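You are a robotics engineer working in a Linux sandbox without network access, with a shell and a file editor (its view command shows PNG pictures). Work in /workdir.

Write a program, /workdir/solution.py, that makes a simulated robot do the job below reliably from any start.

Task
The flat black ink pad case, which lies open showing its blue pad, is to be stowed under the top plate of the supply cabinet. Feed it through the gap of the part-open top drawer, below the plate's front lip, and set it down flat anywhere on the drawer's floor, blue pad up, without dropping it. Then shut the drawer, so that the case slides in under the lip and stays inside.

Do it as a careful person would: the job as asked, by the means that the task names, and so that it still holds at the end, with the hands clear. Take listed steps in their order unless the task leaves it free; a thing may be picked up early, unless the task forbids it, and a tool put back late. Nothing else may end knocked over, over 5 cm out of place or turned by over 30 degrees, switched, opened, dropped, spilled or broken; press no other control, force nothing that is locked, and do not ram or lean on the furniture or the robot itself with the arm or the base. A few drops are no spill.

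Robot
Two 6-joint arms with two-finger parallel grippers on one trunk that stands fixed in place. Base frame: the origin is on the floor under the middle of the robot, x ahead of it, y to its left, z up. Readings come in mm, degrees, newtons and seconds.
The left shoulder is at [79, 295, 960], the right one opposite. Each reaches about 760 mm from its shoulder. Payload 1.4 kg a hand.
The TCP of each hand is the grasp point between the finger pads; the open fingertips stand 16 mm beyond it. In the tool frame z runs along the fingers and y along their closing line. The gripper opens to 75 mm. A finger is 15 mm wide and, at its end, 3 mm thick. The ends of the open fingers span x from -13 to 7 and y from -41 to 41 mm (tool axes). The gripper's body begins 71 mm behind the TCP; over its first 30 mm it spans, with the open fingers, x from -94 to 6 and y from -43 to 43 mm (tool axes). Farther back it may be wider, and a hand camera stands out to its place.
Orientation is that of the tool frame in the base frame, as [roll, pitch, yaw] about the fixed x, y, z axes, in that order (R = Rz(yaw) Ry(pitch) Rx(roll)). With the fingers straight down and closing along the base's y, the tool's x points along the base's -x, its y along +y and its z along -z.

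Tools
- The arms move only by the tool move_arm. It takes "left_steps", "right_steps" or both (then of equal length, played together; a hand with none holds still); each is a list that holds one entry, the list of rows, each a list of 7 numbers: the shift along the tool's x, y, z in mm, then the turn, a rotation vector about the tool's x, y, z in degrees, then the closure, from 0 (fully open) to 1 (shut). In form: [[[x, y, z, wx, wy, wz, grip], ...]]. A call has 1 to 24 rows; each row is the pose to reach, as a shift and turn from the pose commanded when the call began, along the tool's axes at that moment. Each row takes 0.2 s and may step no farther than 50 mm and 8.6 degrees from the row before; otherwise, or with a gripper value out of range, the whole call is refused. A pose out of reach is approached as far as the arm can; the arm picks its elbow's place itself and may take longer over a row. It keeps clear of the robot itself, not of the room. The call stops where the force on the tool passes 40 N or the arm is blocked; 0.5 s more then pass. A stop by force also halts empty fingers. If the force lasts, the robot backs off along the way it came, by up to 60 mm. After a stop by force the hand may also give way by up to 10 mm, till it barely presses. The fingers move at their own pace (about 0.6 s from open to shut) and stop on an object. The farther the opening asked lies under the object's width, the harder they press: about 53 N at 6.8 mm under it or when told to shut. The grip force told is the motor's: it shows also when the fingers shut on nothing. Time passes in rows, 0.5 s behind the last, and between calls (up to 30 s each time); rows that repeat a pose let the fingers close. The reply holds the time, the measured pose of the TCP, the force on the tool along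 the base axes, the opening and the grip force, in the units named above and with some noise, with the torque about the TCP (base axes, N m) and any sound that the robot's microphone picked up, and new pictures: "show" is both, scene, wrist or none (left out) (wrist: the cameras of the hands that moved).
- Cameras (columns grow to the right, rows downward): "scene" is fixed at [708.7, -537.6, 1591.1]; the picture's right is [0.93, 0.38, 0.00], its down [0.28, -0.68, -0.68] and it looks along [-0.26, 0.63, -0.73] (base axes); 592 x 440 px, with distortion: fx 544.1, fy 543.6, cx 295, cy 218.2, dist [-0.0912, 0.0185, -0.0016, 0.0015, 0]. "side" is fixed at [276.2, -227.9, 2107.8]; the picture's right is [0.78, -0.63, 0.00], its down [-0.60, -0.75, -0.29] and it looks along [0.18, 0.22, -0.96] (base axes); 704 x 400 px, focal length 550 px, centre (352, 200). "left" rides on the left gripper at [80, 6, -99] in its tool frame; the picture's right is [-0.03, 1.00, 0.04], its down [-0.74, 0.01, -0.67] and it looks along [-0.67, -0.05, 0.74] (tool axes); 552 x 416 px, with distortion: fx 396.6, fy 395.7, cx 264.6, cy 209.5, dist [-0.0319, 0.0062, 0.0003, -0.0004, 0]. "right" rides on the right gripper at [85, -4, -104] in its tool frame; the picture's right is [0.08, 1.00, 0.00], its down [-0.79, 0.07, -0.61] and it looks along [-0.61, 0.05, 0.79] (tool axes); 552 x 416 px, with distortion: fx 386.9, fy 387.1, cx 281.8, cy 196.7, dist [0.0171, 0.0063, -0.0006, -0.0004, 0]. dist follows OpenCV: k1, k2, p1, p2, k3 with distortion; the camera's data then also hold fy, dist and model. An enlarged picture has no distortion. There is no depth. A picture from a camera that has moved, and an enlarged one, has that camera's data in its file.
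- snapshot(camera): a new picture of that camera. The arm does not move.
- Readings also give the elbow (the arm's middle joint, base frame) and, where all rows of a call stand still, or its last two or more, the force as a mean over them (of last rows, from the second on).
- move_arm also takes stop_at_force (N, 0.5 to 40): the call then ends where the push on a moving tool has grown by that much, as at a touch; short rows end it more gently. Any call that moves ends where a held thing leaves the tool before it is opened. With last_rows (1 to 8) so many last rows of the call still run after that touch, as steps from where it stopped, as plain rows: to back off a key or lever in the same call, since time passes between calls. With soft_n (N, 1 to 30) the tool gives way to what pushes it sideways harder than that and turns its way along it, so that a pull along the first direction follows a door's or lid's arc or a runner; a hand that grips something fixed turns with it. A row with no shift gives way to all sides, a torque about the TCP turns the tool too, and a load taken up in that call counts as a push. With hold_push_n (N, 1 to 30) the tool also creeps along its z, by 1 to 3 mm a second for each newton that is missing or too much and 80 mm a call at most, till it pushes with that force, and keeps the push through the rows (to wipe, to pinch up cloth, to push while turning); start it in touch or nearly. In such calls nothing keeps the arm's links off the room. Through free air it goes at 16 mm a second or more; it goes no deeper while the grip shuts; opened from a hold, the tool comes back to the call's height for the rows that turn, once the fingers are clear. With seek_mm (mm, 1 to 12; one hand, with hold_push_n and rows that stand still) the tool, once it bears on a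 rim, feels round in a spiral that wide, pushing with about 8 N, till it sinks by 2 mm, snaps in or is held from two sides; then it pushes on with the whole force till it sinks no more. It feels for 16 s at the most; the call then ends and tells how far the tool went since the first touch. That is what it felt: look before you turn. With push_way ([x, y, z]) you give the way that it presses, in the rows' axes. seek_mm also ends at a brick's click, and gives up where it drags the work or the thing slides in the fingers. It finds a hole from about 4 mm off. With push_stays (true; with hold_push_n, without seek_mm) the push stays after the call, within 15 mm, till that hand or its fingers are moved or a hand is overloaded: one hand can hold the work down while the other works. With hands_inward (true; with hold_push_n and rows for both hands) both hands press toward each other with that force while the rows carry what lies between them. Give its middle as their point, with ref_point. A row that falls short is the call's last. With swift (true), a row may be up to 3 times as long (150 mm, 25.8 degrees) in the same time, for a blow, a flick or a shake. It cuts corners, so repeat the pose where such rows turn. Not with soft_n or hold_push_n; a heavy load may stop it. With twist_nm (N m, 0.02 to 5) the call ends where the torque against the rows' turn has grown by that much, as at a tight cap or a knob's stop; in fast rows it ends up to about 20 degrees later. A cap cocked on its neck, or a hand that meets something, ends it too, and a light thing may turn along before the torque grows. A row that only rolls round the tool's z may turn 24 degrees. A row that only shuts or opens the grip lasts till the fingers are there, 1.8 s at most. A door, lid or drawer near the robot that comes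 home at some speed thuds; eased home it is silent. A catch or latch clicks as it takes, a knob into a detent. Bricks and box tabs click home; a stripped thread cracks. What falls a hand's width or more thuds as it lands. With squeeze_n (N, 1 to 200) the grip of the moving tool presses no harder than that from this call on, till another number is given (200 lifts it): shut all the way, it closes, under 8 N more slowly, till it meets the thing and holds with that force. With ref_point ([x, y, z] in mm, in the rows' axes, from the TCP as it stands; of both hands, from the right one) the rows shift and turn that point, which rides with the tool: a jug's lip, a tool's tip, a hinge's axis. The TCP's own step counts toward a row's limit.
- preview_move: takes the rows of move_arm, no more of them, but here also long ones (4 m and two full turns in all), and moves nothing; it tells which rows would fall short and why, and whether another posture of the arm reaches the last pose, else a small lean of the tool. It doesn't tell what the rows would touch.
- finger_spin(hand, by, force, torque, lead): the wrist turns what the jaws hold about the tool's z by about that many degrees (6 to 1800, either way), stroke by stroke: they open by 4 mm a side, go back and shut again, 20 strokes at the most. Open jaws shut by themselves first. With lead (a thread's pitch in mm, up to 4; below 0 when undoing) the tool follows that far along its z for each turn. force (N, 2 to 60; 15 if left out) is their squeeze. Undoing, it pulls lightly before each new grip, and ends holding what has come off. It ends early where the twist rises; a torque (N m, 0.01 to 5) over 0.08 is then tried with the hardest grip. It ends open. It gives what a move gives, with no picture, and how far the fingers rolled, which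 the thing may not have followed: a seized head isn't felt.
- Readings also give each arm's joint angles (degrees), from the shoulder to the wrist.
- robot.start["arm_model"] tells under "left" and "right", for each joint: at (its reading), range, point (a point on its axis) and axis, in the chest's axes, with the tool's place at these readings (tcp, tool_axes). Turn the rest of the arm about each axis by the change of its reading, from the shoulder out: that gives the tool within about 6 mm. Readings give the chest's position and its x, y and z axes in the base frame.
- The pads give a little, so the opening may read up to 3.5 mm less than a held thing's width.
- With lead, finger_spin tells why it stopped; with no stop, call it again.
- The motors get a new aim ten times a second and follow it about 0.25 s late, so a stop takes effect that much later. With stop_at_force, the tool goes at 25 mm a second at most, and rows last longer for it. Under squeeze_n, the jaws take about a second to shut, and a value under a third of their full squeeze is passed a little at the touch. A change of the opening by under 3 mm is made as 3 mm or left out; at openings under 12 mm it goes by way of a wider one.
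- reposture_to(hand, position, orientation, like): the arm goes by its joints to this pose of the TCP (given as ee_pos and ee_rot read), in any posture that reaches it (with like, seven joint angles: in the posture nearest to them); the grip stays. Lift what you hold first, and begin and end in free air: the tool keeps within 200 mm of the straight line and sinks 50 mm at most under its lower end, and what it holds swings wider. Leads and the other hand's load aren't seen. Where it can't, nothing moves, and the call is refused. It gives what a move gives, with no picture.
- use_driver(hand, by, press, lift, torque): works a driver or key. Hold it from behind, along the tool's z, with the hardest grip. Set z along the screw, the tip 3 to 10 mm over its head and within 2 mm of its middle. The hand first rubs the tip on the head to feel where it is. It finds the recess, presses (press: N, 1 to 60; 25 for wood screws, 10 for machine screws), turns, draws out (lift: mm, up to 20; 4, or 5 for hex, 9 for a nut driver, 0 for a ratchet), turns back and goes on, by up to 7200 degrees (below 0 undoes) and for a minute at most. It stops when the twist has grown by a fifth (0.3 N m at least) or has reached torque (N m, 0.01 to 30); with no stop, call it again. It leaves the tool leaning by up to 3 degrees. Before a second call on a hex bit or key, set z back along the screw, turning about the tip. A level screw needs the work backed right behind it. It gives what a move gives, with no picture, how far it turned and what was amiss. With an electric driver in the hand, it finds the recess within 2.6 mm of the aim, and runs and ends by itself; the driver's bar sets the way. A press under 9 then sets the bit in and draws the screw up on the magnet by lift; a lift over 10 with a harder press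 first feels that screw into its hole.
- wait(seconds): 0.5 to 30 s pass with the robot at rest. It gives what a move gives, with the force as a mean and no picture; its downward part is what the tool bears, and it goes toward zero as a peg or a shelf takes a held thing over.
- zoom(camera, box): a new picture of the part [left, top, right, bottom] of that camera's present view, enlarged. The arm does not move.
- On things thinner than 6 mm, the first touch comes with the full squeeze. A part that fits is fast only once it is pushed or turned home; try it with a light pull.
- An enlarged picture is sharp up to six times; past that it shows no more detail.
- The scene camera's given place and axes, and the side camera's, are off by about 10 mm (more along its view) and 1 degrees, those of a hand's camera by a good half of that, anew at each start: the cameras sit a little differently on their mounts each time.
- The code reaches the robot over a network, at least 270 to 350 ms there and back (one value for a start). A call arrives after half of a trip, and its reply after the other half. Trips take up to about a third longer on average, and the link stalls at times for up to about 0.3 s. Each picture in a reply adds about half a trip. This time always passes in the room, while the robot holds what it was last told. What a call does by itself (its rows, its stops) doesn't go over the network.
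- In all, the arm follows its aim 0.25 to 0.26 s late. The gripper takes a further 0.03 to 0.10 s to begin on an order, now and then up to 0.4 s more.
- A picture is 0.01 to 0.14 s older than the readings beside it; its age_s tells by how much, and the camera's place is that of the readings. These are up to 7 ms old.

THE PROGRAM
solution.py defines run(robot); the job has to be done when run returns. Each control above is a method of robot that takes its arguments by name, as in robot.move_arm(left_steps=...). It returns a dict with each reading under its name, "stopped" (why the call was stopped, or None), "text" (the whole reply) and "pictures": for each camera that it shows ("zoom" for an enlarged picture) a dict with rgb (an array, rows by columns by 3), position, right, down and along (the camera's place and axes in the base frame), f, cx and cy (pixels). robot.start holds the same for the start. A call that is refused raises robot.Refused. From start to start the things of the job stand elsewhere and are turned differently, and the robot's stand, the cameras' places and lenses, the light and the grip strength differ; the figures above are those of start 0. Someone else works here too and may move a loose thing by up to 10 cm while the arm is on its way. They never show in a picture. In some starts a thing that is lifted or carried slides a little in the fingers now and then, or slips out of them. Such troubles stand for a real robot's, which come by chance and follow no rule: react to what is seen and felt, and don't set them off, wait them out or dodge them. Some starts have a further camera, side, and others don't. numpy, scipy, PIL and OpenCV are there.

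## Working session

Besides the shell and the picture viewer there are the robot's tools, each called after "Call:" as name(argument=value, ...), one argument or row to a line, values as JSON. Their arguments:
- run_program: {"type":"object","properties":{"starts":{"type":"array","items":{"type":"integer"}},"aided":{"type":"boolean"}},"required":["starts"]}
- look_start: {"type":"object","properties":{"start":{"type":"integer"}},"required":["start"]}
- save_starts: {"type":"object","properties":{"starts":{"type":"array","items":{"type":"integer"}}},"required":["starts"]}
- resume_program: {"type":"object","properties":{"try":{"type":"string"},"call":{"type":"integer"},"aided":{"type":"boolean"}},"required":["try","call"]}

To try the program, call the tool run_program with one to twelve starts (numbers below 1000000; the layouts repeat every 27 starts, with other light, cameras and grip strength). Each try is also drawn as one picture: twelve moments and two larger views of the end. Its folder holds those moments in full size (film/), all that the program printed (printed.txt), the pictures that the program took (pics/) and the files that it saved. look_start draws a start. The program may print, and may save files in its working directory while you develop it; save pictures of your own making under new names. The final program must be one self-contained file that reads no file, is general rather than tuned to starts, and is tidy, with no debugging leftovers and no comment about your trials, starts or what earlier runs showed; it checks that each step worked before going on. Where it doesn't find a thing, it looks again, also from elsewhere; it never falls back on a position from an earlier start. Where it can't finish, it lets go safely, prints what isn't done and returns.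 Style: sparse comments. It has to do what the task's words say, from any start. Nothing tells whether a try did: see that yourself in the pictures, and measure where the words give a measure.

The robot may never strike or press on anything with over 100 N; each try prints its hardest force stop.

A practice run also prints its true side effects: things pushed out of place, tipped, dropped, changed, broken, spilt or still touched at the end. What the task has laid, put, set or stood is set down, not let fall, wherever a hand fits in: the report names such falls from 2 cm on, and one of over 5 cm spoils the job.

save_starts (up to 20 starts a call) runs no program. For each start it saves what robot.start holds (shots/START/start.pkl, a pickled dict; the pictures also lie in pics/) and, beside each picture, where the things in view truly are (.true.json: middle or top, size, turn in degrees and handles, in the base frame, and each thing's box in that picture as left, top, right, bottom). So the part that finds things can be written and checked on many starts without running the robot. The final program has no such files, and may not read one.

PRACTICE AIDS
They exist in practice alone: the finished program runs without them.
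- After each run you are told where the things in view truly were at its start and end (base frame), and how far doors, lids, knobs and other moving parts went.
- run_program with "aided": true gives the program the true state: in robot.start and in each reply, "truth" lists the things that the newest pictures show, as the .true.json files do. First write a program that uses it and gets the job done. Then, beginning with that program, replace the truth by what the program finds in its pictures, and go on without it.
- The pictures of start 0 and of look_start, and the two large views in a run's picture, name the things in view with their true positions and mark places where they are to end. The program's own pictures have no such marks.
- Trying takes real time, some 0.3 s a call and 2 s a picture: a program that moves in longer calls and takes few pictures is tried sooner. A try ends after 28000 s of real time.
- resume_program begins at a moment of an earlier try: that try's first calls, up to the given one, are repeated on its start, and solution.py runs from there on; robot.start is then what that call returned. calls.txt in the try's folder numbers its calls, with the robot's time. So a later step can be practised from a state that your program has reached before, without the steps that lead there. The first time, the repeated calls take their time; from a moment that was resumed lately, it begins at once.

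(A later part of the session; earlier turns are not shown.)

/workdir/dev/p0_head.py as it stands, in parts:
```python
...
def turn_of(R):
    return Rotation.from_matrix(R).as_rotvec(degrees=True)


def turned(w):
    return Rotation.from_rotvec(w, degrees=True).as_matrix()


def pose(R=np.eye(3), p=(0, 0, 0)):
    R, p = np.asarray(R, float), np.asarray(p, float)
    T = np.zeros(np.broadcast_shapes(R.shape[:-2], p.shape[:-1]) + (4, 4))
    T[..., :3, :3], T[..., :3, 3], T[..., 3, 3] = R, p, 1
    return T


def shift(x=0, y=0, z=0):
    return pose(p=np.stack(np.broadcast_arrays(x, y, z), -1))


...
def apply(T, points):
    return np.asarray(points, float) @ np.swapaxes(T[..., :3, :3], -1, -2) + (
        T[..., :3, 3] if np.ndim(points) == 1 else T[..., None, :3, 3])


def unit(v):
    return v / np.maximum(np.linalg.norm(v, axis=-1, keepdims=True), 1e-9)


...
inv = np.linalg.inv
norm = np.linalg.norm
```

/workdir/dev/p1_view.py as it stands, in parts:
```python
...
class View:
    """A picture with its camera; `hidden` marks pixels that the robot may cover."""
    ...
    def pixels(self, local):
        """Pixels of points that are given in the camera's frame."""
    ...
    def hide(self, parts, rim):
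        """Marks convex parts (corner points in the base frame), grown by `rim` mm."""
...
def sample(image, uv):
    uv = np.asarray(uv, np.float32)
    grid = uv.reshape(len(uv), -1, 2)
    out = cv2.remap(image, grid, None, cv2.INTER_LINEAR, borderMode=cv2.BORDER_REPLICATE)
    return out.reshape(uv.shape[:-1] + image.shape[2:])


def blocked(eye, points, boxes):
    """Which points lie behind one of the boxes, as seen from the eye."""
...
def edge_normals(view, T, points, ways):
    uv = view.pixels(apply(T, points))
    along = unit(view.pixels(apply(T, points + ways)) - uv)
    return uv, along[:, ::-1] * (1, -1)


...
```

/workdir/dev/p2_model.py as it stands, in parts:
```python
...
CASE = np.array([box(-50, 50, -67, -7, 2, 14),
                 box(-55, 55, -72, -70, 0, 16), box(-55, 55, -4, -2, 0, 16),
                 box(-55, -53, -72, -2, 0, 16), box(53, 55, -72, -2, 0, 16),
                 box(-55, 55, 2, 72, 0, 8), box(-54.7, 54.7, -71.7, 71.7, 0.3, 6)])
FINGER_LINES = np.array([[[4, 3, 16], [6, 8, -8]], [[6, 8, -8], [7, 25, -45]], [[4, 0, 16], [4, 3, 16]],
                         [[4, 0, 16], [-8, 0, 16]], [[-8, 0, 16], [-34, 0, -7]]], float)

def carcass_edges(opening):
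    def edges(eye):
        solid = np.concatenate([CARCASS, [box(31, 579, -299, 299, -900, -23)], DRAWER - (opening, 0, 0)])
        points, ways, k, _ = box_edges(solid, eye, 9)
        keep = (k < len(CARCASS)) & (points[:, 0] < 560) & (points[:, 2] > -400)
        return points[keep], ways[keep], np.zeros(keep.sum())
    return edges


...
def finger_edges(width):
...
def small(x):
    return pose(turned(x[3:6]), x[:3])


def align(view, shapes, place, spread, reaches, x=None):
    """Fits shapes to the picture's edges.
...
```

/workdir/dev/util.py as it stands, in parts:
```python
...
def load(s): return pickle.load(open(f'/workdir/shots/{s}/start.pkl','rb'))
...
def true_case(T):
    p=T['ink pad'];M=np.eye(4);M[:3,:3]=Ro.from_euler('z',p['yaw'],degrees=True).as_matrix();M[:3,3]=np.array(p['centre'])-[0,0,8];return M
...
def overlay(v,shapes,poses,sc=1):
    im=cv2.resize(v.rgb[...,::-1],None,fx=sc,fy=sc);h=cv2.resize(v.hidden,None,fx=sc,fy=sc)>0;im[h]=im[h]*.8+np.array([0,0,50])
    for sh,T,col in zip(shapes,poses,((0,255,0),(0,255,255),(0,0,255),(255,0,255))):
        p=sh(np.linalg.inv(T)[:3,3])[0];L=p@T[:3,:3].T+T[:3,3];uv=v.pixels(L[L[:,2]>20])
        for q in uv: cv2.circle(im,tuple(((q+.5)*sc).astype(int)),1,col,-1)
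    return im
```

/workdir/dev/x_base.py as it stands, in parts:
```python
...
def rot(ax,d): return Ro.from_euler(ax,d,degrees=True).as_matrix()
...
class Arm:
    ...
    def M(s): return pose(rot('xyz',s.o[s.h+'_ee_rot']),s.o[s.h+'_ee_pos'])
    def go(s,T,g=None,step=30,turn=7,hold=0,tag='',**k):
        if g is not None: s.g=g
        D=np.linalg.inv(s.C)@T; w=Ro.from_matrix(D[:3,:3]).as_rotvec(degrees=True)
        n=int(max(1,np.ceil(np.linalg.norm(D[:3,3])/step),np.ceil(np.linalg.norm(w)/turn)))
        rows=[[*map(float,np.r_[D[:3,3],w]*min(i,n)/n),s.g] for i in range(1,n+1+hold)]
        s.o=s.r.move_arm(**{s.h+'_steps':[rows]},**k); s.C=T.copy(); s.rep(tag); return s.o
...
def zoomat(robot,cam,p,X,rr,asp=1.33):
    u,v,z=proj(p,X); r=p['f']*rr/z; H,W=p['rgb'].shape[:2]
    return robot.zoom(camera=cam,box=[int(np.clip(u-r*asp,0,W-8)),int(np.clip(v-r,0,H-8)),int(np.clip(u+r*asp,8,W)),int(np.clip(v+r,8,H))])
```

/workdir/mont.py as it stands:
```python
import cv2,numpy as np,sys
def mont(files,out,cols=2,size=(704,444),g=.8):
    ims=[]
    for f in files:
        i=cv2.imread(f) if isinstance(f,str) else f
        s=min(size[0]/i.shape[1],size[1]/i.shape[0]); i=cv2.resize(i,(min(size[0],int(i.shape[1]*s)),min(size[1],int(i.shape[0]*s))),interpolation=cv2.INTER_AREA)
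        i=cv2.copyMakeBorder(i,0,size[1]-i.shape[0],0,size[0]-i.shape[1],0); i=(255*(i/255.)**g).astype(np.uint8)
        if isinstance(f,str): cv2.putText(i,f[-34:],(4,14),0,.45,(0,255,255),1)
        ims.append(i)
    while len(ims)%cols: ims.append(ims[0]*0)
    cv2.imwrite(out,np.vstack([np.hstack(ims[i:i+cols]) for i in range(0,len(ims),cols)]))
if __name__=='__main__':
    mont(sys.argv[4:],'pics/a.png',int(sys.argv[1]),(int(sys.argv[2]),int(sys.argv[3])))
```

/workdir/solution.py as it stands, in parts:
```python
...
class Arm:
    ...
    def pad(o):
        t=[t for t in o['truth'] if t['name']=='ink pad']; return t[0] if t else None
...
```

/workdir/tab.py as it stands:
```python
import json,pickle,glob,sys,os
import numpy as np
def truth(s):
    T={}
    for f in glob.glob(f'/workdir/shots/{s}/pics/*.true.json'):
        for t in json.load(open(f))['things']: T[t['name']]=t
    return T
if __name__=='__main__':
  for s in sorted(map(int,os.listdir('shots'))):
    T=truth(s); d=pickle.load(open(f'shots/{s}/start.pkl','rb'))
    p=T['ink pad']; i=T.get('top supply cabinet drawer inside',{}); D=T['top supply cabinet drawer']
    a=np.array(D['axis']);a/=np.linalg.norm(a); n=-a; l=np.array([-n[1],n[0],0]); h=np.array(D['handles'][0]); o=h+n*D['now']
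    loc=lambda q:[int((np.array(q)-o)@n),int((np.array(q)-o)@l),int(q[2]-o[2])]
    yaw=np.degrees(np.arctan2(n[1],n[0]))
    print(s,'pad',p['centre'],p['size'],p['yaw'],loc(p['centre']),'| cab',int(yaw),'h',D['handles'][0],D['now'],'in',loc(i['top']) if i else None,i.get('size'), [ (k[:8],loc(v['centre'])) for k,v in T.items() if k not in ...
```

View /workdir/pics/a.png

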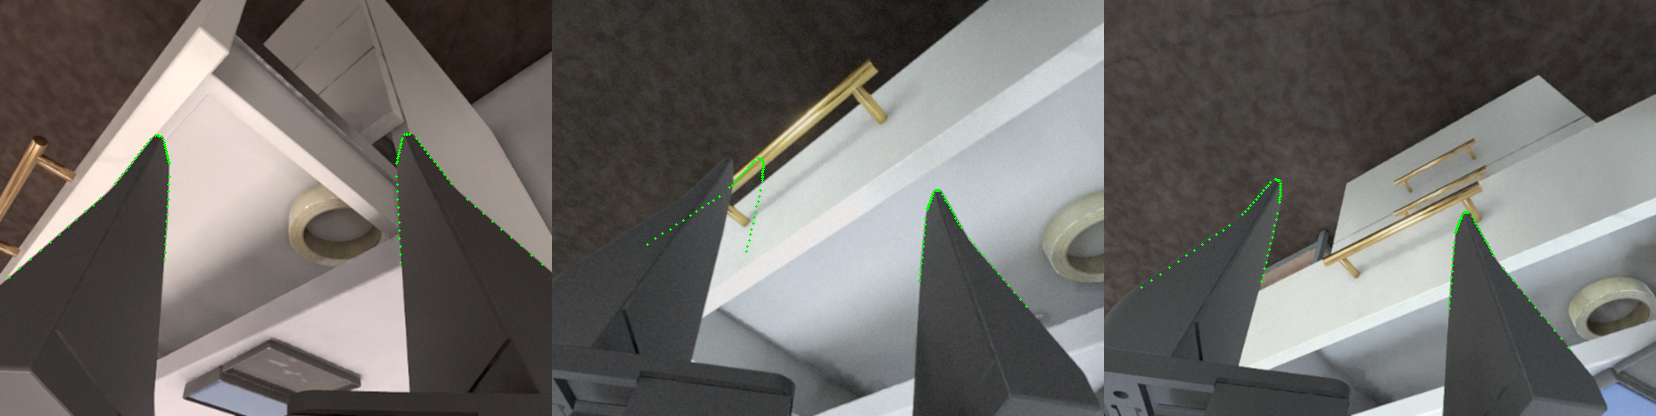

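```bash
cd /workdir/dev; python3 - <<'E'
s=open('p2_model.py').read()
a=s.index('FINGER_LINES =');b=s.index('def carcass_edges')
s=s[:a]+'''FINGER = np.array([[3.6, 22.4, -47], [3.5, 7.4, -11.2], [3.6, 2.5, 15.6], [2.8, 0, 16.2], [-8.8, 0, 16],
                   [-31.2, 0.5, -10.2]])
FINGER_LINES = np.stack([FINGER[:-1], FINGER[1:]], 1)


def corners(b):
    return np.array(list(itertools.product(*zip(*b))), float)


def hand_parts(width):
    """Convex parts of fingers and gripper body in the tool frame."""
    cuts = [box(-9, 3.5, 0, 2.6, 16, 16), box(-32, 4, 0, 7.5, -11, -11), box(-52, 4, 0, 13, -23, -23),
            box(-90, 4, 0, 22.5, -37, -37), box(-90, 4, 0, 22.5, -58, -58)]
    parts = [(np.vstack([corners(a), corners(b)]) + (0, width / 2, 0)) * (1, mirror, 1)
             for a, b in zip(cuts, cuts[1:]) for mirror in (1, -1)]
    return parts + [corners(box(-94, 6, -43, 43, -101, -48))]


'''+s[b:]
s+='''# ---------------------------------------------------------------- finding things

def calibrate_camera(view, tool, width):
    """The true camera pose in the tool frame, from the outline of the open fingers; None if unclear."""
    T = inv(view.T) @ tool
    shape = finger_edges(width)
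    points, ways, sign = shape(inv(T)[:3, 3])
    normal = edge_normals(view, T, points, ways)[1] * sign[:, None] * 3
    gray = cv2.GaussianBlur(view.log.mean(2), (0, 0), 1.5)
    tries = np.array(list(itertools.product(np.arange(-19, 19.1, 1.2), np.arange(-19, 19.1, 1.2),
                                            np.arange(-26, 26.1, 2))))
    uv = view.pixels(apply(T, points) + tries[:, None])
    step = np.clip(sample(gray, uv + normal) - sample(gray, uv - normal), -0.1, 0.6)
    score = np.sqrt(np.maximum(step.reshape(len(tries), 2, -1).mean(2), 0)).sum(1)
    x = np.r_[T[:3, :3].T @ tries[score.argmax()], 0, 0, 0]
    x, _, ((matched, seen),) = align(view, [shape], lambda x: [T @ small(x)], [7] * 3 + [0.5] * 3, (7, 5, 4, 3), x)
    return inv(T @ small(x)), matched / max(seen, 60)


def ramp(value, low, high):
    return np.clip((value - low) / (high - low), 0, 1)


def grid(xs, ys, z):
    return np.array([(x, y, z) for x in xs for y in ys], float)


class CaseColours:
    """Scores poses of the case by the colours that its pad, its lid and its surroundings would have."""

    RING = np.vstack([grid((-60, 60), np.linspace(-66, 66, 7), 0), grid(np.linspace(-48, 48, 5), (-77, 77), 0)])
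    SPOTS = (grid(np.linspace(-45, 45, 6), np.linspace(-62, -12, 4), 14.1),
             np.vstack([grid(np.linspace(-50, 50, 5), np.linspace(7, 67, 4), 8.1),
                        grid((-53.5, 53.5), (-55, -20), 16.1), grid((-30, 30), (-70.5, -3), 16.1)]), RING)

    def __init__(self, view):
        self.view = view
        log = view.log[::4, ::4].reshape(-1, 3)
        white = np.median(log[log.min(1) >= np.percentile(log.min(1), 80)], 0)
        rel = view.log - white
        self.blue = ramp(rel[..., 2] - rel[..., 0], 0.13, 0.27) * ramp(rel[..., 2], -1.5, -1.2) * (view.hidden == 0)
        dark = ramp(-rel.mean(2), 0.4, 0.65) * (1 - self.blue)
        maps = (2 * self.blue - 1, 1.4 * dark - 1, 0.3 - 0.7 * dark - 1.3 * self.blue)
        self.maps = [np.pad((m * (view.hidden == 0))[1:-1, 1:-1], 1).astype(np.float32) for m in maps]

    def score(self, poses):
        """The poses, in the camera's frame, have to be turned much alike."""
        eye = inv(poses[len(poses) // 2])[:3, 3]
        total = np.zeros(len(poses))
        for spots, colour in zip(self.SPOTS, self.maps):
            spots = spots[~blocked(eye, spots, CASE)]
            if len(spots):
                total += sample(colour, self.view.pixels(apply(poses, spots))).mean(1)
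        return total

    def polish(self, T, spread, rounds=7):
        random = np.random.default_rng(0)
        mean, cover = np.zeros(6), np.diag(np.square(spread))
        for _ in range(rounds):
            x = random.multivariate_normal(mean, cover, 800)
            score = self.score(T @ pose(turned(x[:, 3:]), x[:, :3])) - 0.01 * ((x / spread) ** 2).sum(1)
            best = x[np.argsort(-score)[:50]]
            mean, cover = best.mean(0), np.cov(best.T) + 0.1 * cover
        T = T @ small(mean)
        return T, self.score(T[None])[0]

    def search(self, frame, heights, region):
        """The best pose flat in `frame` (given in the camera's frame) with the pad inside the region."""
        rows, columns = np.nonzero(self.blue[::3, ::3] > 0.5)
        if not len(rows):
            return None
        camera = inv(frame)
        rays = self.view.rays(np.c_[columns, rows] * 3) @ camera[:3, :3].T
        rays = rays[rays[:, 2] < -0.05]
        spots = np.vstack([camera[:3, 3] + rays * (z + 14 - camera[2, 3]) / rays[:, 2:] for z in heights])
        spots = spots[((spots[:, :2] > region[0]) & (spots[:, :2] < region[1])).all(1)]
        spots = np.unique(np.round(spots / (5, 5, 0.5)), axis=0) * (5, 5, 0.5)
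        if not len(spots):
            return None
        spots = spots[::1 + len(spots) // 3000]
        best = []
        for yaw in range(0, 360, 6):
            poses = frame @ pose(rot('z', yaw), spots) @ shift(0, 37, -14)
            score = self.score(poses)
            best.append((score.max(), poses[score.argmax()]))
        return max(best, key=lambda b: b[0])[1]


'''
open('p2_model.py','w').write(s)
E
cat > err1.py <<'E'
from util import *
exec(parts(0,1,2))
import time
ims=[]
for run in sys.argv[1:]:
    Z=pickle.load(open(f'/workdir/runs/{run}/z.pkl','rb'))
    Z=[z if isinstance(z,dict) else z[2] for z in Z];Z=[z for z in Z if 'left' in z['pictures']]
    Mof=lambda o:pose(rot('xyz',o['left_ee_rot']),o['left_ee_pos'])
    cal=[calibrate_camera(View(o['pictures']['left']),Mof(o),o['left_width']) for o in Z if o['left_width']>70][:3]
    print(run,[(c[0][:3,3].round(1).tolist(),round(c[1],2)) for c in cal]);X=max(cal,key=lambda c:c[1])[0]
    for o in Z[:14]:
        v=View(o['pictures']['left']);M=Mof(o);v.T=M@X;v.hide([apply(M,p) for p in hand_parts(o['left_width'])],1.2)
        T={t['name']:t for t in o['truth']}
        if 'ink pad' not in T: continue
        K=true_case(T);cc=CaseColours(v);t=cc.search(inv(v.T)@K,(-15,0,15,30),((-150,-150),(150,150)))
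        if t is None: print('none');continue
        t,sc=cc.polish(t,np.array([8,8,10,4,4,4.]));x,sd,cn=align(v,[case_edges],lambda x:[t@small(x)],[10]*3+[5]*3,(14,10,7,5,4,3));t=t@small(x)
        Tt=K@inv(t)@inv(X)
        print(o['time'],np.array(o['left_joint angles'])[[0,1,3,4,5,6]].round(),'err',Tt[:3,3]-M[:3,3],turn_of(Tt[:3,:3]@M[:3,:3].T),round(sc,2),cn,'tipz',apply(Tt,[3,0,16])[2].round(1)-K[2,3].round(1) if 0 else (apply(Tt,[3,0,16])[2]-K[2,3]).round(1),'Fz',o['left_ft_force'][2])
        ims.append(overlay(v,[case_edges],[t]))
mont(ims[::len(ims)//3][:3],'/workdir/pics/a.png',3,(552,416))
E
time python3 err1.py 011_start3 012_start30 012_start32
```

```text
011_start3 [([77.4, 2.0, -106.5], 1.0), ([77.4, 1.9, -106.5], 0.98)]
4.7 [ 27.  14.  85.  48. 103.  19.] err [ -3.6  11.  -11.6] [ 2.8  4.7 -0.8] 1.32 [(189, 190)] tipz 78.6 Fz -0.4
6.8 [25. 28. 70. 62. 97. 19.] err [-15.9  11.9  12.6] [ 2.3  9.  -1.6] 1.15 [(136, 190)] tipz 65.8 Fz -2.2
8.4 [25. 29. 74. 58. 97. 20.] err [-1.5  9.9 -2.5] [ 2.5  7.7 -1.4] 1.28 [(138, 153)] tipz 29.9 Fz 1.8
11.5 [25. 29. 79. 54. 97. 20.] err [-68.8 -16.4  12.8] [  0.2  -5.2 -12.5] 0.6 [(12, 76)] tipz 24.7 Fz 0.2
15.0 [25. 29. 79. 54. 97. 19.] err [-59.6  24.6  17.4] [ -6.8  -2.9 -15.8] 0.89 [(35, 118)] tipz 29.1 Fz 0.3
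17.4 [25. 28. 73. 60. 97. 19.] err [-68.   30.   20.7] [ -8.7  -3.4 -18.1] 0.96 [(34, 122)] tipz 32.2 Fz -3.0
40.3 [25. 28. 73. 60. 97. 19.] err [ 4.2  9.8 -6.8] [1.2 6.1 0.9] 0.88 [(77, 90)] tipz 4.0 Fz -1.8
012_start30 [([78.6, 10.6, -103.2], 0.81), ([78.4, 10.7, -102.9], 0.96), ([78.6, 10.7, -103.0], 0.84)]
3.7 [23. 46. 45. 82. 91. 18.] err [-8.2 18.6  5.8] [ 0.1  7.3 -1.1] 0.82 [(50, 64)] tipz 43.1 Fz -2.9
5.3 [23. 47. 45. 81. 91. 18.] err [-7.3 19.1  2.9] [-0.4  6.2 -0.2] 0.65 [(38, 60)] tipz 38.2 Fz 3.5
9.5 [23. 48. 38. 82. 91. 18.] err [-20.4   8.8   8.6] [2.6 8.  0.1] 1.23 [(154, 156)] tipz 66.1 Fz -6.9
37.0 [23. 47. 38. 82. 91. 18.] err [-19.5   9.6   8.2] [2.6 8.  0.2] 0.97 [(98, 101)] tipz 71.7 Fz -5.5
39.5 [ 21.  18. 104.  13. 101.  13.] err [-106.6   55.7   10.3] [ -0.6   8.2 -24.2] 0.98 [(96, 177)] tipz 33.2 Fz 3.7
none
none
74.3 [ 21.  15. 103.   9. 102.  12.] err [ -0.4   7.4 -20.6] [ 2.4  5.8 -1.5] 1.42 [(192, 193)] tipz 44.6 Fz -1.8
76.3 [ 22.  38.  67.  34. 106.  11.] err [-18.5  12.5 -14.3] [ 0.9  2.5 -4.8] 1.16 [(87, 155)] tipz 32.8 Fz -1.5
79.7 [ 22.  40.  69.  24. 107.  11.] err [-30.9  10.  -19.5] [2.  0.5 0.7] 1.03 [(99, 139)] tipz 14.6 Fz 0.8
84.0 [ 22.  39.  69.  27. 107.  11.] err [-34.7  17.  -13.3] [  0.    3.4 -11. ] 1.23 [(74, 144)] tipz 22.2 Fz -2.1
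111.6 [ 22.  36.  66.  33. 106.  11.] err [ -1.6   8.7 -19.6] [ 2.6  5.6 -0.2] 1.23 [(177, 178)] tipz 46.0 Fz 0.1
113.6 [18. 39. 70. 22. 90. 17.] err [-99.4  47.9  28.2] [ -4.2   6.3 -15.5] 1.15 [(35, 171)] tipz 76.1 Fz 1.3
115.1 [18. 39. 70. 22. 90. 17.] err [-74.9  15.2   9.5] [ 1.6  5.8 -2.1] 0.96 [(66, 158)] tipz 51.4 Fz 0.6
012_start32 [([75.1, 2.2, -86.7], 0.93), ([75.2, 2.2, -86.7], 0.88), ([75.0, 2.2, -86.5], 0.96)]
3.4 [20. 53. 35. 84. 91. 17.] err [-29.4  10.3  30.4] [ 2.7 -1.7  2. ] 1.02 [(73, 138)] tipz 64.6 Fz -5.3
4.9 [20. 53. 36. 84. 91. 17.] err [-29.9  11.   32.1] [ 2.7 -1.3  2. ] 1.06 [(73, 140)] tipz 62.6 Fz -0.6
8.9 [20. 53. 29. 84. 91. 17.] err [-82.6  -6.2  17.9] [ -0.8   2.3 -92.6] 0.11 [(20, 89)] tipz 70.4 Fz -0.5
36.7 [20. 52. 32. 84. 91. 17.] err [-8.8  8.5  8.6] [-0.2  6.3 -0.4] 0.72 [(92, 114)] tipz 63.7 Fz -6.0
39.3 [ 26.  13. 112.   8. 105.  18.] err [10.9 47.  16.6] [  4.   -3.9 142.6] 1.08 [(9, 164)] tipz 36.8 Fz 3.3
43.0 [ 26.  17. 116. -11. 107.  17.] err [-55.   -7.6   8.4] [-3.  -4.3 57.5] 0.47 [(62, 166)] tipz 29.6 Fz 0.2
46.9 [ 26.  15. 116.  -6. 106.  17.] err [25.3 37.1 25.6] [-11.   -2.  119.5] 1.07 [(42, 180)] tipz 46.5 Fz -2.9
74.7 [ 26.  11. 114.   1. 106.  17.] err [-97.7  23.1   9.9] [-1.  -6.4 -8.9] 1.06 [(77, 141)] tipz 66.4 Fz -1.6
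76.8 [ 26.  21.  97.  19. 108.  17.] err [-55.8  13.8  15.5] [ 1.  -1.5 -0.4] 0.92 [(65, 131)] tipz 49.1 Fz -0.8
80.2 [ 26.  26.  98.   8. 109.  17.] err [-45.8  84.5  14.4] [  2.8   3.2 174.9] 1.14 [(6, 184)] tipz 31.9 Fz 0.2
84.1 [ 26.  24.  98.  12. 109.  17.] err [-34.3  99.8  20.4] [ 14.    5.5 166.8] 1.1 [(18, 199)] tipz 36.6 Fz -2.6
111.8 [ 26.  20.  97.  17. 109.  17.] err [-89.   43.9  27.5] [ -9.6  -6.2 -24.2] 0.44 [(28, 105)] tipz 80.1 Fz -1.3
none
116.7 [ 19.  25. 102.  -0.  92.  22.] err [-39.   62.4  18.3] [  3.9  -2.6 145.9] 1.11 [(22, 167)] tipz 38.9 Fz 0.9
real	0m7.808s
user	0m7.216s
sys	0m0.921s
```

View /workdir/pics/a.png

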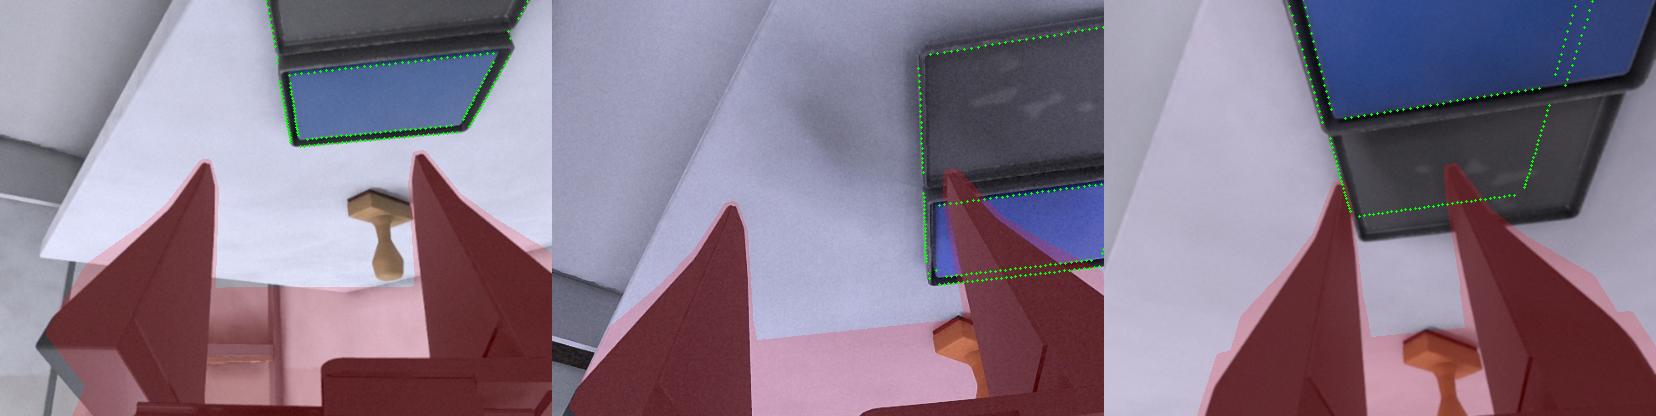

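```bash
cd /workdir/dev; python3 - <<'E'
s=open('p2_model.py').read()
s=s.replace('''    cuts = [box(-9, 3.5, 0, 2.6, 16, 16), box(-32, 4, 0, 7.5, -11, -11), box(-52, 4, 0, 13, -23, -23),
            box(-90, 4, 0, 22.5, -37, -37), box(-90, 4, 0, 22.5, -58, -58)]''','''    cuts = [box(-9, 3.5, 0, 2.6, 16, 16), box(-32, 4, 0, 7.5, -11, -11), box(-54, 4, 0, 16, -31, -31),
            box(-90, 4, 0, 23.5, -49, -49), box(-90, 4, 0, 23.5, -72, -72)]''').replace("box(-94, 6, -43, 43, -101, -48)","box(-94, 6, -43, 43, -101, -64)),\n                    corners(box(-44, 5, width / 2 - 25, width / 2 + 24, -72, -55)")
open('p2_model.py','w').write(s)
E
cat > err1.py <<'E'
from util import *
exec(parts(0,1,2))
import time
def relocate(v,cc,K,M,X,E0):
    """search over the hand's error"""
    best=None
    for seed in range(4):
        random=np.random.default_rng(seed);mean=E0.copy();sp=np.array([14,14,14,3,3,3.]);cover=np.diag(sp**2)
        for _ in range(12):
            x=random.multivariate_normal(mean,cover,600)
            Ts=pose(turned(x[:,3:])@M[:3,:3],M[:3,3]+x[:,:3]);sc=cc.score(inv(Ts@X)@K)-.004*(((x-E0)/sp)**2).sum(1)
            b=x[np.argsort(-sc)[:50]];mean,cover=b.mean(0),np.cov(b.T)+.1*cover
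        place=lambda x:[inv(pose(turned(x[3:]+E0[3:])@M[:3,:3],M[:3,3]+x[:3]+E0[:3])@X)@K]
        x,sd,cn=align(v,[case_edges],place,sp*1.5,(24,16,12,8,6,4,3)[seed%2:],b[0]-E0)
        q=cn[0][0]/max(cn[0][1],60)
        if best is None or q>best[0]: best=(q,x+E0,sd,cn,place(x)[0])
        if q>.9:break
    return best
if __name__=='__main__':
 ims=[];out=[]
 for run in sys.argv[1:]:
  Z0=pickle.load(open(f'/workdir/runs/{run}/z.pkl','rb'))
  for h in('left','right'):
    Z=[z if isinstance(z,dict) else z[2] for z in Z0];Z=[z for z in Z if h in z['pictures']]
    if not Z: continue
    Mof=lambda o:pose(rot('xyz',o[h+'_ee_rot']),o[h+'_ee_pos'])
    cal=[calibrate_camera(View(o['pictures'][h]),Mof(o),o[h+'_width']) for o in [o for o in Z if o[h+'_width']>70][:4]]
    X=max(cal,key=lambda c:c[1])[0];n=0
    for o in Z:
        v=View(o['pictures'][h]);M=Mof(o);v.T=M@X;v.hide([apply(M,p) for p in hand_parts(o[h+'_width'])],1.2)
        T={t['name']:t for t in o['truth']}
        if 'ink pad' not in T or T['ink pad']['tilt']: continue
        K=true_case(T);q,x,sd,cn,t=relocate(v,CaseColours(v),K,M,X,np.array([0,0,-8,0,4,0.]))
        if q>.8: n+=1;out.append(dict(run=run,h=h,M=M,x=x,sd=sd,j=np.array(o[h+'_joint angles'])[[0,1,3,4,5,6]],t=o['time'],F=o[h+'_ft_force'],K=K))
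        else: ims.append(overlay(v,[case_edges],[t]))
    print(run,h,n,len(Z))
 pickle.dump(out,open('err.pkl','wb'))
 if ims:mont(ims[::max(1,len(ims)//3)][:3],'/workdir/pics/a.png',3,(552,416))
E
time python3 err1.py 011_start3 011_start5 012_start30 012_start32; python3 -c "
from util import *
exec(parts(0))
for d in pickle.load(open('err.pkl','rb')):
  M=d['M'];x=d['x'];print(d['run'][9:],d['t'],d['j'].round(),x,(turned(x[3:])@M[:3,:3]@[3,0,16]+M[:3,3]+x[:3]-d['K'][:3,3])[2].round(1))"
```

```text
011_start3 left 4 7
011_start5 left 6 7
012_start30 left 19 24
012_start32 left 14 24
3 4.7 [ 27.  14.  85.  48. 103.  19.] [ -3.5  10.9 -11.5   2.8   4.7  -0.8] 78.6
3 6.8 [25. 28. 70. 62. 97. 19.] [-5.5  9.2 -5.7  2.5  4.7 -1. ] 47.6
3 8.4 [25. 29. 74. 58. 97. 20.] [-5.5  9.7 -5.8  2.6  4.8 -1.1] 26.6
3 11.5 [25. 29. 79. 54. 97. 20.] [-6.5 10.2 -5.   2.4  5.  -1.1] 6.4
5 4.7 [ 26.  21.  80.  47. 103.  20.] [-4.   6.3 -5.8  0.9  2.8  0.4] 84.2
5 6.7 [24. 36. 62. 63. 97. 20.] [-6.9  5.3 -2.3  0.6  2.   0.1] 49.5
5 8.3 [25. 36. 66. 60. 97. 20.] [-6.3  5.1 -2.5  0.6  2.1  0.2] 30.0
5 11.5 [25. 36. 71. 55. 97. 20.] [-5.4  5.8 -2.8  0.7  2.3  0.3] 8.1
5 14.8 [24. 36. 71. 55. 97. 20.] [-7.6  3.  -1.3  0.9  2.8  0. ] 10.0
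5 17.4 [24. 36. 64. 61. 97. 20.] [-5.5  4.6 -4.   1.1  2.4  0.2] 8.2
30 5.3 [23. 47. 45. 81. 91. 18.] [-8.7 10.   4.5  2.   8.3 -0.2] 39.9
30 9.5 [23. 48. 38. 82. 91. 18.] [-7.2  8.9  0.2  2.7  8.7  0.2] 57.6
30 37.0 [23. 47. 38. 82. 91. 18.] [ -7.7  12.4 -13.7   1.8   3.4  -0.4] 49.8
30 39.5 [ 21.  18. 104.  13. 101.  13.] [-17.    5.3 -32.3   2.7  -2.4   1.6] -7.8
30 42.7 [ 21.  20. 107.  -3. 102.  12.] [  1.1   6.2 -22.7   2.4   2.5   1. ] 7.5
30 74.3 [ 21.  15. 103.   9. 102.  12.] [  0.1   7.3 -20.7   2.5   5.9  -1.4] 44.4
30 76.3 [ 22.  38.  67.  34. 106.  11.] [ -1.4   9.3 -16.7   2.6   5.5  -0.7] 30.0
30 79.7 [ 22.  40.  69.  24. 107.  11.] [ -2.3   9.6 -18.4   2.6   6.1   0. ] 14.8
30 111.6 [ 22.  36.  66.  33. 106.  11.] [  2.1   8.7 -18.9   2.6   7.2  -0.4] 46.5
30 113.6 [18. 39. 70. 22. 90. 17.] [ -2.    6.1 -19.6   2.2   5.9  -0.1] 27.8
30 119.1 [18. 38. 69. 24. 91. 17.] [ -1.2   5.7 -21.7   2.2   5.7  -0.4] 28.5
30 146.8 [18. 36. 66. 30. 90. 17.] [ -2.3   6.  -21.    2.2   5.6  -0.2] 55.7
30 148.8 [20. 41. 62. 38. 96. 15.] [ -0.6   9.  -18.3   2.6   5.2   0.8] 15.5
30 151.2 [20. 42. 61. 35. 96. 15.] [ -5.1   9.8 -17.5   2.5   6.   -0.5] 17.8
30 155.2 [21. 41. 61. 38. 96. 15.] [ -4.9  10.8 -18.5   2.6   6.   -0.8] 20.2
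30 182.7 [21. 39. 59. 42. 96. 15.] [ -1.8  11.3 -16.    2.1   7.4  -1.3] 49.9
30 186.7 [ 18.  48.  48.  59.  80. -74.] [ -9.   13.  -15.5   1.7   5.   -0.8] 14.9
30 188.3 [ 18.  48.  48.  58.  80. -74.] [ -9.2  13.  -15.6   1.8   5.   -0.8] 11.1
30 219.8 [ 18.  46.  44.  67.  80. -74.] [ -9.8  11.4 -16.1   1.8   5.4   0. ] 45.0
32 3.4 [20. 53. 35. 84. 91. 17.] [-6.9  5.8 -1.7 -0.   2.2  0.1] 32.4
32 4.9 [20. 53. 36. 84. 91. 17.] [-7.1  6.1 -0.6  0.1  2.3  0.1] 29.9
32 8.9 [20. 53. 29. 84. 91. 17.] [-8.4  4.8 -3.5  0.3  1.4  0.1] 48.9
32 36.7 [20. 52. 32. 84. 91. 17.] [-7.8  5.3 -2.6  0.3  1.6  0.2] 52.4
32 39.3 [ 26.  13. 112.   8. 105.  18.] [ -0.2   4.9 -10.    1.2   2.8  -1. ] 9.0
32 74.7 [ 26.  11. 114.   1. 106.  17.] [ -1.7   5.4 -12.7   1.4   2.9  -0.9] 41.8
32 76.8 [ 26.  21.  97.  19. 108.  17.] [-4.1  5.6 -9.3  1.   3.1 -0.9] 23.6
32 80.2 [ 26.  26.  98.   8. 109.  17.] [ -0.9   3.8 -11.3   1.1   2.5  -0.6] 5.4
32 111.8 [ 26.  20.  97.  17. 109.  17.] [ -2.7   4.5 -11.6   1.2   2.8  -0.5] 38.8
32 113.8 [ 19.  20. 101.   5.  92.  22.] [-14.1   3.5  -9.1   1.1   1.   -0.2] 38.2
32 121.0 [ 19.  23. 102.   2.  93.  22.] [ -1.9   4.  -13.6   1.    3.2  -0.3] 15.3
32 188.9 [ 14.  52.  38.  64.  77. -74.] [-0.1  8.9 -5.4  0.8  3.6 -0.2] 40.6
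32 194.9 [ 14.  52.  39.  65.  77. -74.] [ 0.   8.8 -5.8  1.2  3.6 -0.3] 35.6
32 222.7 [ 13.  52.  33.  71.  77. -74.] [ -3.7   7.2 -11.3  -1.1   4.1  -0.4] 57.9
real	0m7.174s
user	0m6.765s
sys	0m0.727s
```

```bash
cd /workdir/dev; cat > p3_kin.py <<'E'
# ---------------------------------------------------------------- the arm's kinematics

UPPER, FORE, BEND, WRIST, SHOULDER = 264.0, 252.25, 13.77, 74.0, 20.0
TCP = np.array([44.0, 0.0, 166.3])        # from where the last two axes meet
TIP = np.array([2.8, 0.0, 16.0])          # the fingertips' corner on the camera's side


def spin(axis, angle):
    c, s = np.cos(np.radians(angle)), np.sin(np.radians(angle))
    R = np.zeros(np.shape(angle) + (3, 3))
    i, j = (axis + 1) % 3, (axis + 2) % 3
    R[..., axis, axis], R[..., i, i], R[..., j, j], R[..., j, i], R[..., i, j] = 1, c, c, s, -s
    return pose(R)


class Kinematics:
    """Joint angles here turn the same way on both arms, and the fifth is zero when straight."""

    def __init__(self, start, hand):
        model = start['arm_model'][hand]
        self.base = np.array(start['chest position']) + (*model['point'][0][:2], model['point'][1][2])
        low, high = np.array(model['range'], float)[[0, 1, 3, 4, 5, 6]].T
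        if model['axis'][0][2] < 0:
            low[0], high[0] = -high[0], -low[0]
        self.low, self.high = low - (0, 0, 0, 0, 90, 0), high - (0, 0, 0, 0, 90, 0)

    def frames(self, q):
        """The frames of the six joints and of the tool."""
        q = np.moveaxis(np.asarray(q, float), -1, 0)
        steps = (pose(p=self.base) @ spin(2, q[0]), shift(SHOULDER) @ spin(1, q[1]),
                 shift(z=UPPER) @ spin(1, q[2] - BEND), shift(z=FORE) @ spin(1, q[3] + BEND),
                 shift(z=WRIST) @ spin(0, q[4]), spin(2, q[5]), pose(p=TCP))
        return list(itertools.accumulate(steps, np.matmul))

    def tool(self, q):
        return self.frames(q)[-1]

    def joints(self, T):
        """Joint angles for tool poses, and the least room they leave to a limit (negative: out of reach)."""
        R = T[..., :3, :3]
        w = T[..., :3, 3] - R @ TCP - self.base
        q0 = np.degrees(np.arctan2(w[..., 1], w[..., 0]))
        R = spin(2, -q0)[..., :3, :3] @ R
        pitch = np.degrees(np.arctan2(R[..., 0, 2], R[..., 2, 2])) % 360
        q4 = np.degrees(np.arcsin(np.clip(-R[..., 1, 2], -1, 1)))
        q5 = np.degrees(np.arctan2(R[..., 1, 0], R[..., 1, 1]))
        out = np.hypot(w[..., 0], w[..., 1]) - SHOULDER - WRIST * np.sin(np.radians(pitch))
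        up = w[..., 2] - WRIST * np.cos(np.radians(pitch))
        span = np.hypot(out, up)
        elbow = np.arccos(np.clip((span ** 2 - UPPER ** 2 - FORE ** 2) / (2 * UPPER * FORE), -1, 1))
        q1 = np.degrees(np.arctan2(out, up) - np.arctan2(FORE * np.sin(elbow), UPPER + FORE * np.cos(elbow)))
        q2 = np.degrees(elbow) + BEND
        q = np.stack([q0, q1, q2, pitch - q1 - q2, q4, q5], -1)
        room = np.minimum(q - self.low, self.high - q).min(-1)
        return q, np.minimum(room, (UPPER + FORE - span) * 0.7)


E
cat > t_kin.py <<'E'
from util import *
exec(parts(0,3))
for o in pickle.load(open('/workdir/runs/012_start30/z.pkl','rb'))[-5::3]:
  for h in('left','right'):
    k=Kinematics(load(30),h);M=pose(rot('xyz',o[h+'_ee_rot']),o[h+'_ee_pos']);q,r=k.joints(M);print(q,r.round(1),o[h+'_joint angles'],abs(k.tool(q)-M).max())
E
python3 t_kin.py
cd ..; (cat dev/p0_head.py dev/p3_kin.py; sed -n '/^def proj/,$p' dev/x_base.py; cat <<'E'
import pickle
def run(robot):
    out=[];rnd=np.random.default_rng(1)
    t=[t for t in robot.start['truth'] if t['name']=='ink pad'][0];c=np.array(t['centre'])
    h=min(('left','right'),key=lambda h:norm(Kinematics(robot.start,h).base-c));k=Kinematics(robot.start,h)
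    a=Arm(robot,h);a.rep=lambda t='':None
    for cam in('scene','side'): out.append(zoomat(robot,cam,robot.start['pictures'][cam],c,95))
    p=robot.start['pictures'][h];M=a.M();cp=apply(inv(M),p['position']);al=M[:3,:3].T@unit(p['along']-.25*p['down'])
    az=np.degrees(np.arctan2(*(c-k.base)[1::-1]));n=0
    while n<16:
        R=rot('z',az+rnd.uniform(-70,70))@rot('x',rnd.uniform(-20,20))@rot('y',180-rnd.uniform(0,45))
        T=pose(R,c+rnd.normal(0,20,3)-R@(cp+al*rnd.uniform(170,330)))
        if k.joints(T)[1]<4 or T[2,3]<c[2]+75 or apply(T,cp)[2]<c[2]+90 or norm(turn_of(R.T@a.C[:3,:3]))>90:continue
        o=a.go(T,g=0,show='wrist',hold=2);out.append(o);n+=1
        t=[t for t in o['truth'] if t['name']=='ink pad']
        if t:c=np.array(t[0]['centre'])
    pickle.dump(out,open('z.pkl','wb'))
E
) > solution.py
```

```text
[-20.6  38.7  59.1  42.4  -6.4 -15. ] 27.9 [20.6, 38.6, 0.0, 59.3, 42.3, 96.4, 15.1] 1.1368683772161603e-13
[13.3  9.5 98.  72.6 -0.3 13.4] 15.4 [13.3, 9.5, 0.0, 98.0, 72.6, 89.7, 13.3] 5.684341886080802e-14
[-17.6  47.4  47.7  61.3  10.2  74.6] 15.7 [17.6, 47.4, 0.0, 47.7, 61.3, 79.8, -74.6] 1.1368683772161603e-13
[13.3  9.5 98.  72.6 -0.3 13.4] 15.4 [13.3, 9.5, 0.0, 98.0, 72.6, 89.7, 13.3] 5.684341886080802e-14
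```

Call:
run_program(
  starts=[4,8,16,22],
  aided=true,
)

```text
start 4: the program crashed; ended at 1 s after 2 calls; force stops 0; side effects: none; picture: runs/013_start4/film.png
truly, at the start (base frame, mm): ink pad middle [595.0, 298.0, 898.0], turned 71.0 degrees; top supply cabinet drawer inside top [746.0, 241.0, 752.0], turned -41.0 degrees; top supply cabinet drawer middle [702.0, 191.0, 771.0], slid to 168.5 (shut 0.0, open 475.0)
truly, at the end (base frame, mm): ink pad middle [595.0, 298.0, 898.0], turned 71.0 degrees; top supply cabinet drawer inside top [746.0, 241.0, 752.0], turned -41.0 degrees; top supply cabinet drawer middle [702.0, 191.0, 771.0], slid to 168.5 (shut 0.0, open 475.0)
truly, parts that move: top supply cabinet drawer slides from 0 (shut) to 475 (open) mm: 168.5 at the start, 168.5 to 168.5 on the way, 168.5 at the end
Traceback (most recent call last):
  File "solution.py", line 166, in run
    o=a.go(T,g=0,show='wrist',hold=2);out.append(o);n+=1
  File "solution.py", line 143, in go
    D=np.linalg.inv(s.C)@T; w=Ro.from_matrix(D[:3,:3]).as_rotvec(degrees=True)
                              ^^
NameError: name 'Ro' is not defined

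start 8: the program crashed; ended at 1 s after 2 calls; force stops 0; side effects: none; picture: runs/013_start8/film.png
truly, at the start (base frame, mm): ink pad middle [655.0, 211.0, 903.0], turned 127.0 degrees; top supply cabinet drawer inside top [799.0, 102.0, 758.0], turned -46.0 degrees; top supply cabinet drawer middle [752.0, 55.0, 776.0], slid to 185.0 (shut 0.0, open 475.0)
truly, at the end (base frame, mm): ink pad middle [655.0, 211.0, 903.0], turned 127.0 degrees; top supply cabinet drawer inside top [799.0, 102.0, 758.0], turned -46.0 degrees; top supply cabinet drawer middle [752.0, 55.0, 776.0], slid to 185.0 (shut 0.0, open 475.0)
truly, parts that move: top supply cabinet drawer slides from 0 (shut) to 475 (open) mm: 185 at the start, 185 to 185 on the way, 185 at the end
Traceback (most recent call last):
  File "solution.py", line 166, in run
    o=a.go(T,g=0,show='wrist',hold=2);out.append(o);n+=1
  File "solution.py", line 143, in go
    D=np.linalg.inv(s.C)@T; w=Ro.from_matrix(D[:3,:3]).as_rotvec(degrees=True)
                              ^^
NameError: name 'Ro' is not defined

start 16: the program crashed; ended at 1 s after 2 calls; force stops 0; side effects: none; picture: runs/013_start16/film.png
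truly, at the start (base frame, mm): ink pad middle [621.0, -448.0, 897.0], turned -97.0 degrees; top supply cabinet drawer middle [556.0, -387.0, 770.0], slid to 199.3 (shut 0.0, open 475.0)
truly, at the end (base frame, mm): ink pad middle [621.0, -448.0, 897.0], turned -97.0 degrees; top supply cabinet drawer middle [556.0, -387.0, 770.0], slid to 199.3 (shut 0.0, open 475.0)
truly, parts that move: top supply cabinet drawer slides from 0 (shut) to 475 (open) mm: 199.3 at the start, 199.3 to 199.3 on the way, 199.3 at the end
Traceback (most recent call last):
  File "solution.py", line 166, in run
    o=a.go(T,g=0,show='wrist',hold=2);out.append(o);n+=1
  File "solution.py", line 143, in go
    D=np.linalg.inv(s.C)@T; w=Ro.from_matrix(D[:3,:3]).as_rotvec(degrees=True)
                              ^^
NameError: name 'Ro' is not defined

start 22: the program crashed; ended at 1 s after 2 calls; force stops 0; side effects: none; picture: runs/013_start22/film.png
truly, at the start (base frame, mm): ink pad middle [610.0, 244.0, 911.0], turned -90.0 degrees; top supply cabinet drawer inside top [681.0, 112.0, 765.0], turned -45.0 degrees; top supply cabinet drawer middle [634.0, 65.0, 784.0], slid to 213.0 (shut 0.0, open 475.0); roll of clear tape middle [549.0, 214.0, 777.0], turned 85.0 degrees
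truly, at the end (base frame, mm): ink pad middle [610.0, 244.0, 911.0], turned -90.0 degrees; top supply cabinet drawer inside top [681.0, 112.0, 765.0], turned -45.0 degrees; top supply cabinet drawer middle [634.0, 65.0, 784.0], slid to 213.0 (shut 0.0, open 475.0); roll of clear tape middle [549.0, 214.0, 777.0], turned 85.0 degrees
truly, parts that move: top supply cabinet drawer slides from 0 (shut) to 475 (open) mm: 213 at the start, 213 to 213 on the way, 213 at the end
Traceback (most recent call last):
  File "solution.py", line 166, in run
    o=a.go(T,g=0,show='wrist',hold=2);out.append(o);n+=1
  File "solution.py", line 143, in go
    D=np.linalg.inv(s.C)@T; w=Ro.from_matrix(D[:3,:3]).as_rotvec(degrees=True)
                              ^^
NameError: name 'Ro' is not defined
```

```bash
cd /workdir; sed -i 's/^import pickle$/import pickle; Ro=Rotation/' solution.py; python3 -m pyflakes solution.py 2>&1 | head -3
```

```text
python3.13: No module named pyflakes
```

Call:
run_program(
  starts=[4,8,16,22],
  aided=true,
)

```text
start 4: the program ran to its end; ended at 43 s after 18 calls; force stops 0; side effects: none; picture: runs/014_start4/film.png
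truly, at the start (base frame, mm): ink pad middle [595.0, 298.0, 898.0], turned 71.0 degrees; top supply cabinet drawer inside top [746.0, 241.0, 752.0], turned -41.0 degrees; top supply cabinet drawer middle [702.0, 191.0, 771.0], slid to 168.5 (shut 0.0, open 475.0)
truly, at the end (base frame, mm): ink pad middle [595.0, 298.0, 898.0], turned 71.0 degrees; top supply cabinet drawer inside top [746.0, 241.0, 752.0], turned -41.0 degrees; top supply cabinet drawer middle [702.0, 191.0, 771.0], slid to 168.5 (shut 0.0, open 475.0); roll of clear tape middle [608.0, 334.0, 764.0], turned 89.0 degrees; rubber stamp middle [829.0, 339.0, 929.0], turned 49.0 degrees
truly, parts that move: top supply cabinet drawer slides from 0 (shut) to 475 (open) mm: 168.5 at the start, 168.5 to 168.5 on the way, 168.5 at the end; second supply cabinet drawer slides from 0 (shut) to 475 (open) mm: 0 at the start, 0 to 0 on the way, 0 at the end

start 8: the program ran to its end; ended at 45 s after 18 calls; force stops 0; side effects: none; picture: runs/014_start8/film.png
truly, at the start (base frame, mm): ink pad middle [655.0, 211.0, 903.0], turned 127.0 degrees; top supply cabinet drawer inside top [799.0, 102.0, 758.0], turned -46.0 degrees; top supply cabinet drawer middle [752.0, 55.0, 776.0], slid to 185.0 (shut 0.0, open 475.0)
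truly, at the end (base frame, mm): ink pad middle [655.0, 211.0, 903.0], turned 127.0 degrees; top supply cabinet drawer inside top [799.0, 102.0, 758.0], turned -46.0 degrees; top supply cabinet drawer middle [752.0, 55.0, 776.0], slid to 185.0 (shut 0.0, open 475.0); rubber stamp middle [793.0, 318.0, 934.0], turned 44.0 degrees; pen middle [884.0, 121.0, 763.0], turned 162.0 degrees
truly, parts that move: top supply cabinet drawer slides from 0 (shut) to 475 (open) mm: 185 at the start, 185 to 185 on the way, 185 at the end; second supply cabinet drawer slides from 0 (shut) to 475 (open) mm: 0 at the start, 0 to 0 on the way, 0 at the end

start 16: the program ran to its end; ended at 41 s after 18 calls; force stops 0; side effects: none; picture: runs/014_start16/film.png
truly, at the start (base frame, mm): ink pad middle [621.0, -448.0, 897.0], turned -97.0 degrees; top supply cabinet drawer middle [556.0, -387.0, 770.0], slid to 199.3 (shut 0.0, open 475.0)
truly, at the end (base frame, mm): ink pad middle [578.0, -501.0, 897.0], turned -96.0 degrees; top supply cabinet drawer middle [556.0, -387.0, 770.0], slid to 199.3 (shut 0.0, open 475.0); rubber stamp middle [642.0, -608.0, 928.0], turned -86.0 degrees; roll of clear tape middle [724.0, -421.0, 763.0], turned -46.0 degrees; second supply cabinet drawer middle [572.0, -586.0, 626.0], slid to 0.0 (shut 0.0, open 475.0)
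truly, parts that move: top supply cabinet drawer slides from 0 (shut) to 475 (open) mm: 199.3 at the start, 199.3 to 199.3 on the way, 199.3 at the end; second supply cabinet drawer slides from 0 (shut) to 475 (open) mm: 0 at the start, 0 to 0 on the way, 0 at the end

start 22: the program ran to its end; ended at 40 s after 18 calls; force stops 0; side effects: none; picture: runs/014_start22/film.png
truly, at the start (base frame, mm): ink pad middle [610.0, 244.0, 911.0], turned -90.0 degrees; top supply cabinet drawer inside top [681.0, 112.0, 765.0], turned -45.0 degrees; top supply cabinet drawer middle [634.0, 65.0, 784.0], slid to 213.0 (shut 0.0, open 475.0); roll of clear tape middle [549.0, 214.0, 777.0], turned 85.0 degrees
truly, at the end (base frame, mm): ink pad middle [610.0, 244.0, 911.0], turned -90.0 degrees; top supply cabinet drawer inside top [681.0, 112.0, 765.0], turned -45.0 degrees; top supply cabinet drawer middle [634.0, 65.0, 784.0], slid to 213.0 (shut 0.0, open 475.0); roll of clear tape middle [549.0, 214.0, 777.0], turned 85.0 degrees; rubber stamp middle [802.0, 237.0, 942.0], turned 45.0 degrees; second supply cabinet drawer middle [784.0, 217.0, 640.0], slid to 0.0 (shut 0.0, open 475.0)
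truly, parts that move: top supply cabinet drawer slides from 0 (shut) to 475 (open) mm: 213 at the start, 213 to 213 on the way, 213 at the end; second supply cabinet drawer slides from 0 (shut) to 475 (open) mm: 0 at the start, 0 to 0 on the way, 0 at the end
```

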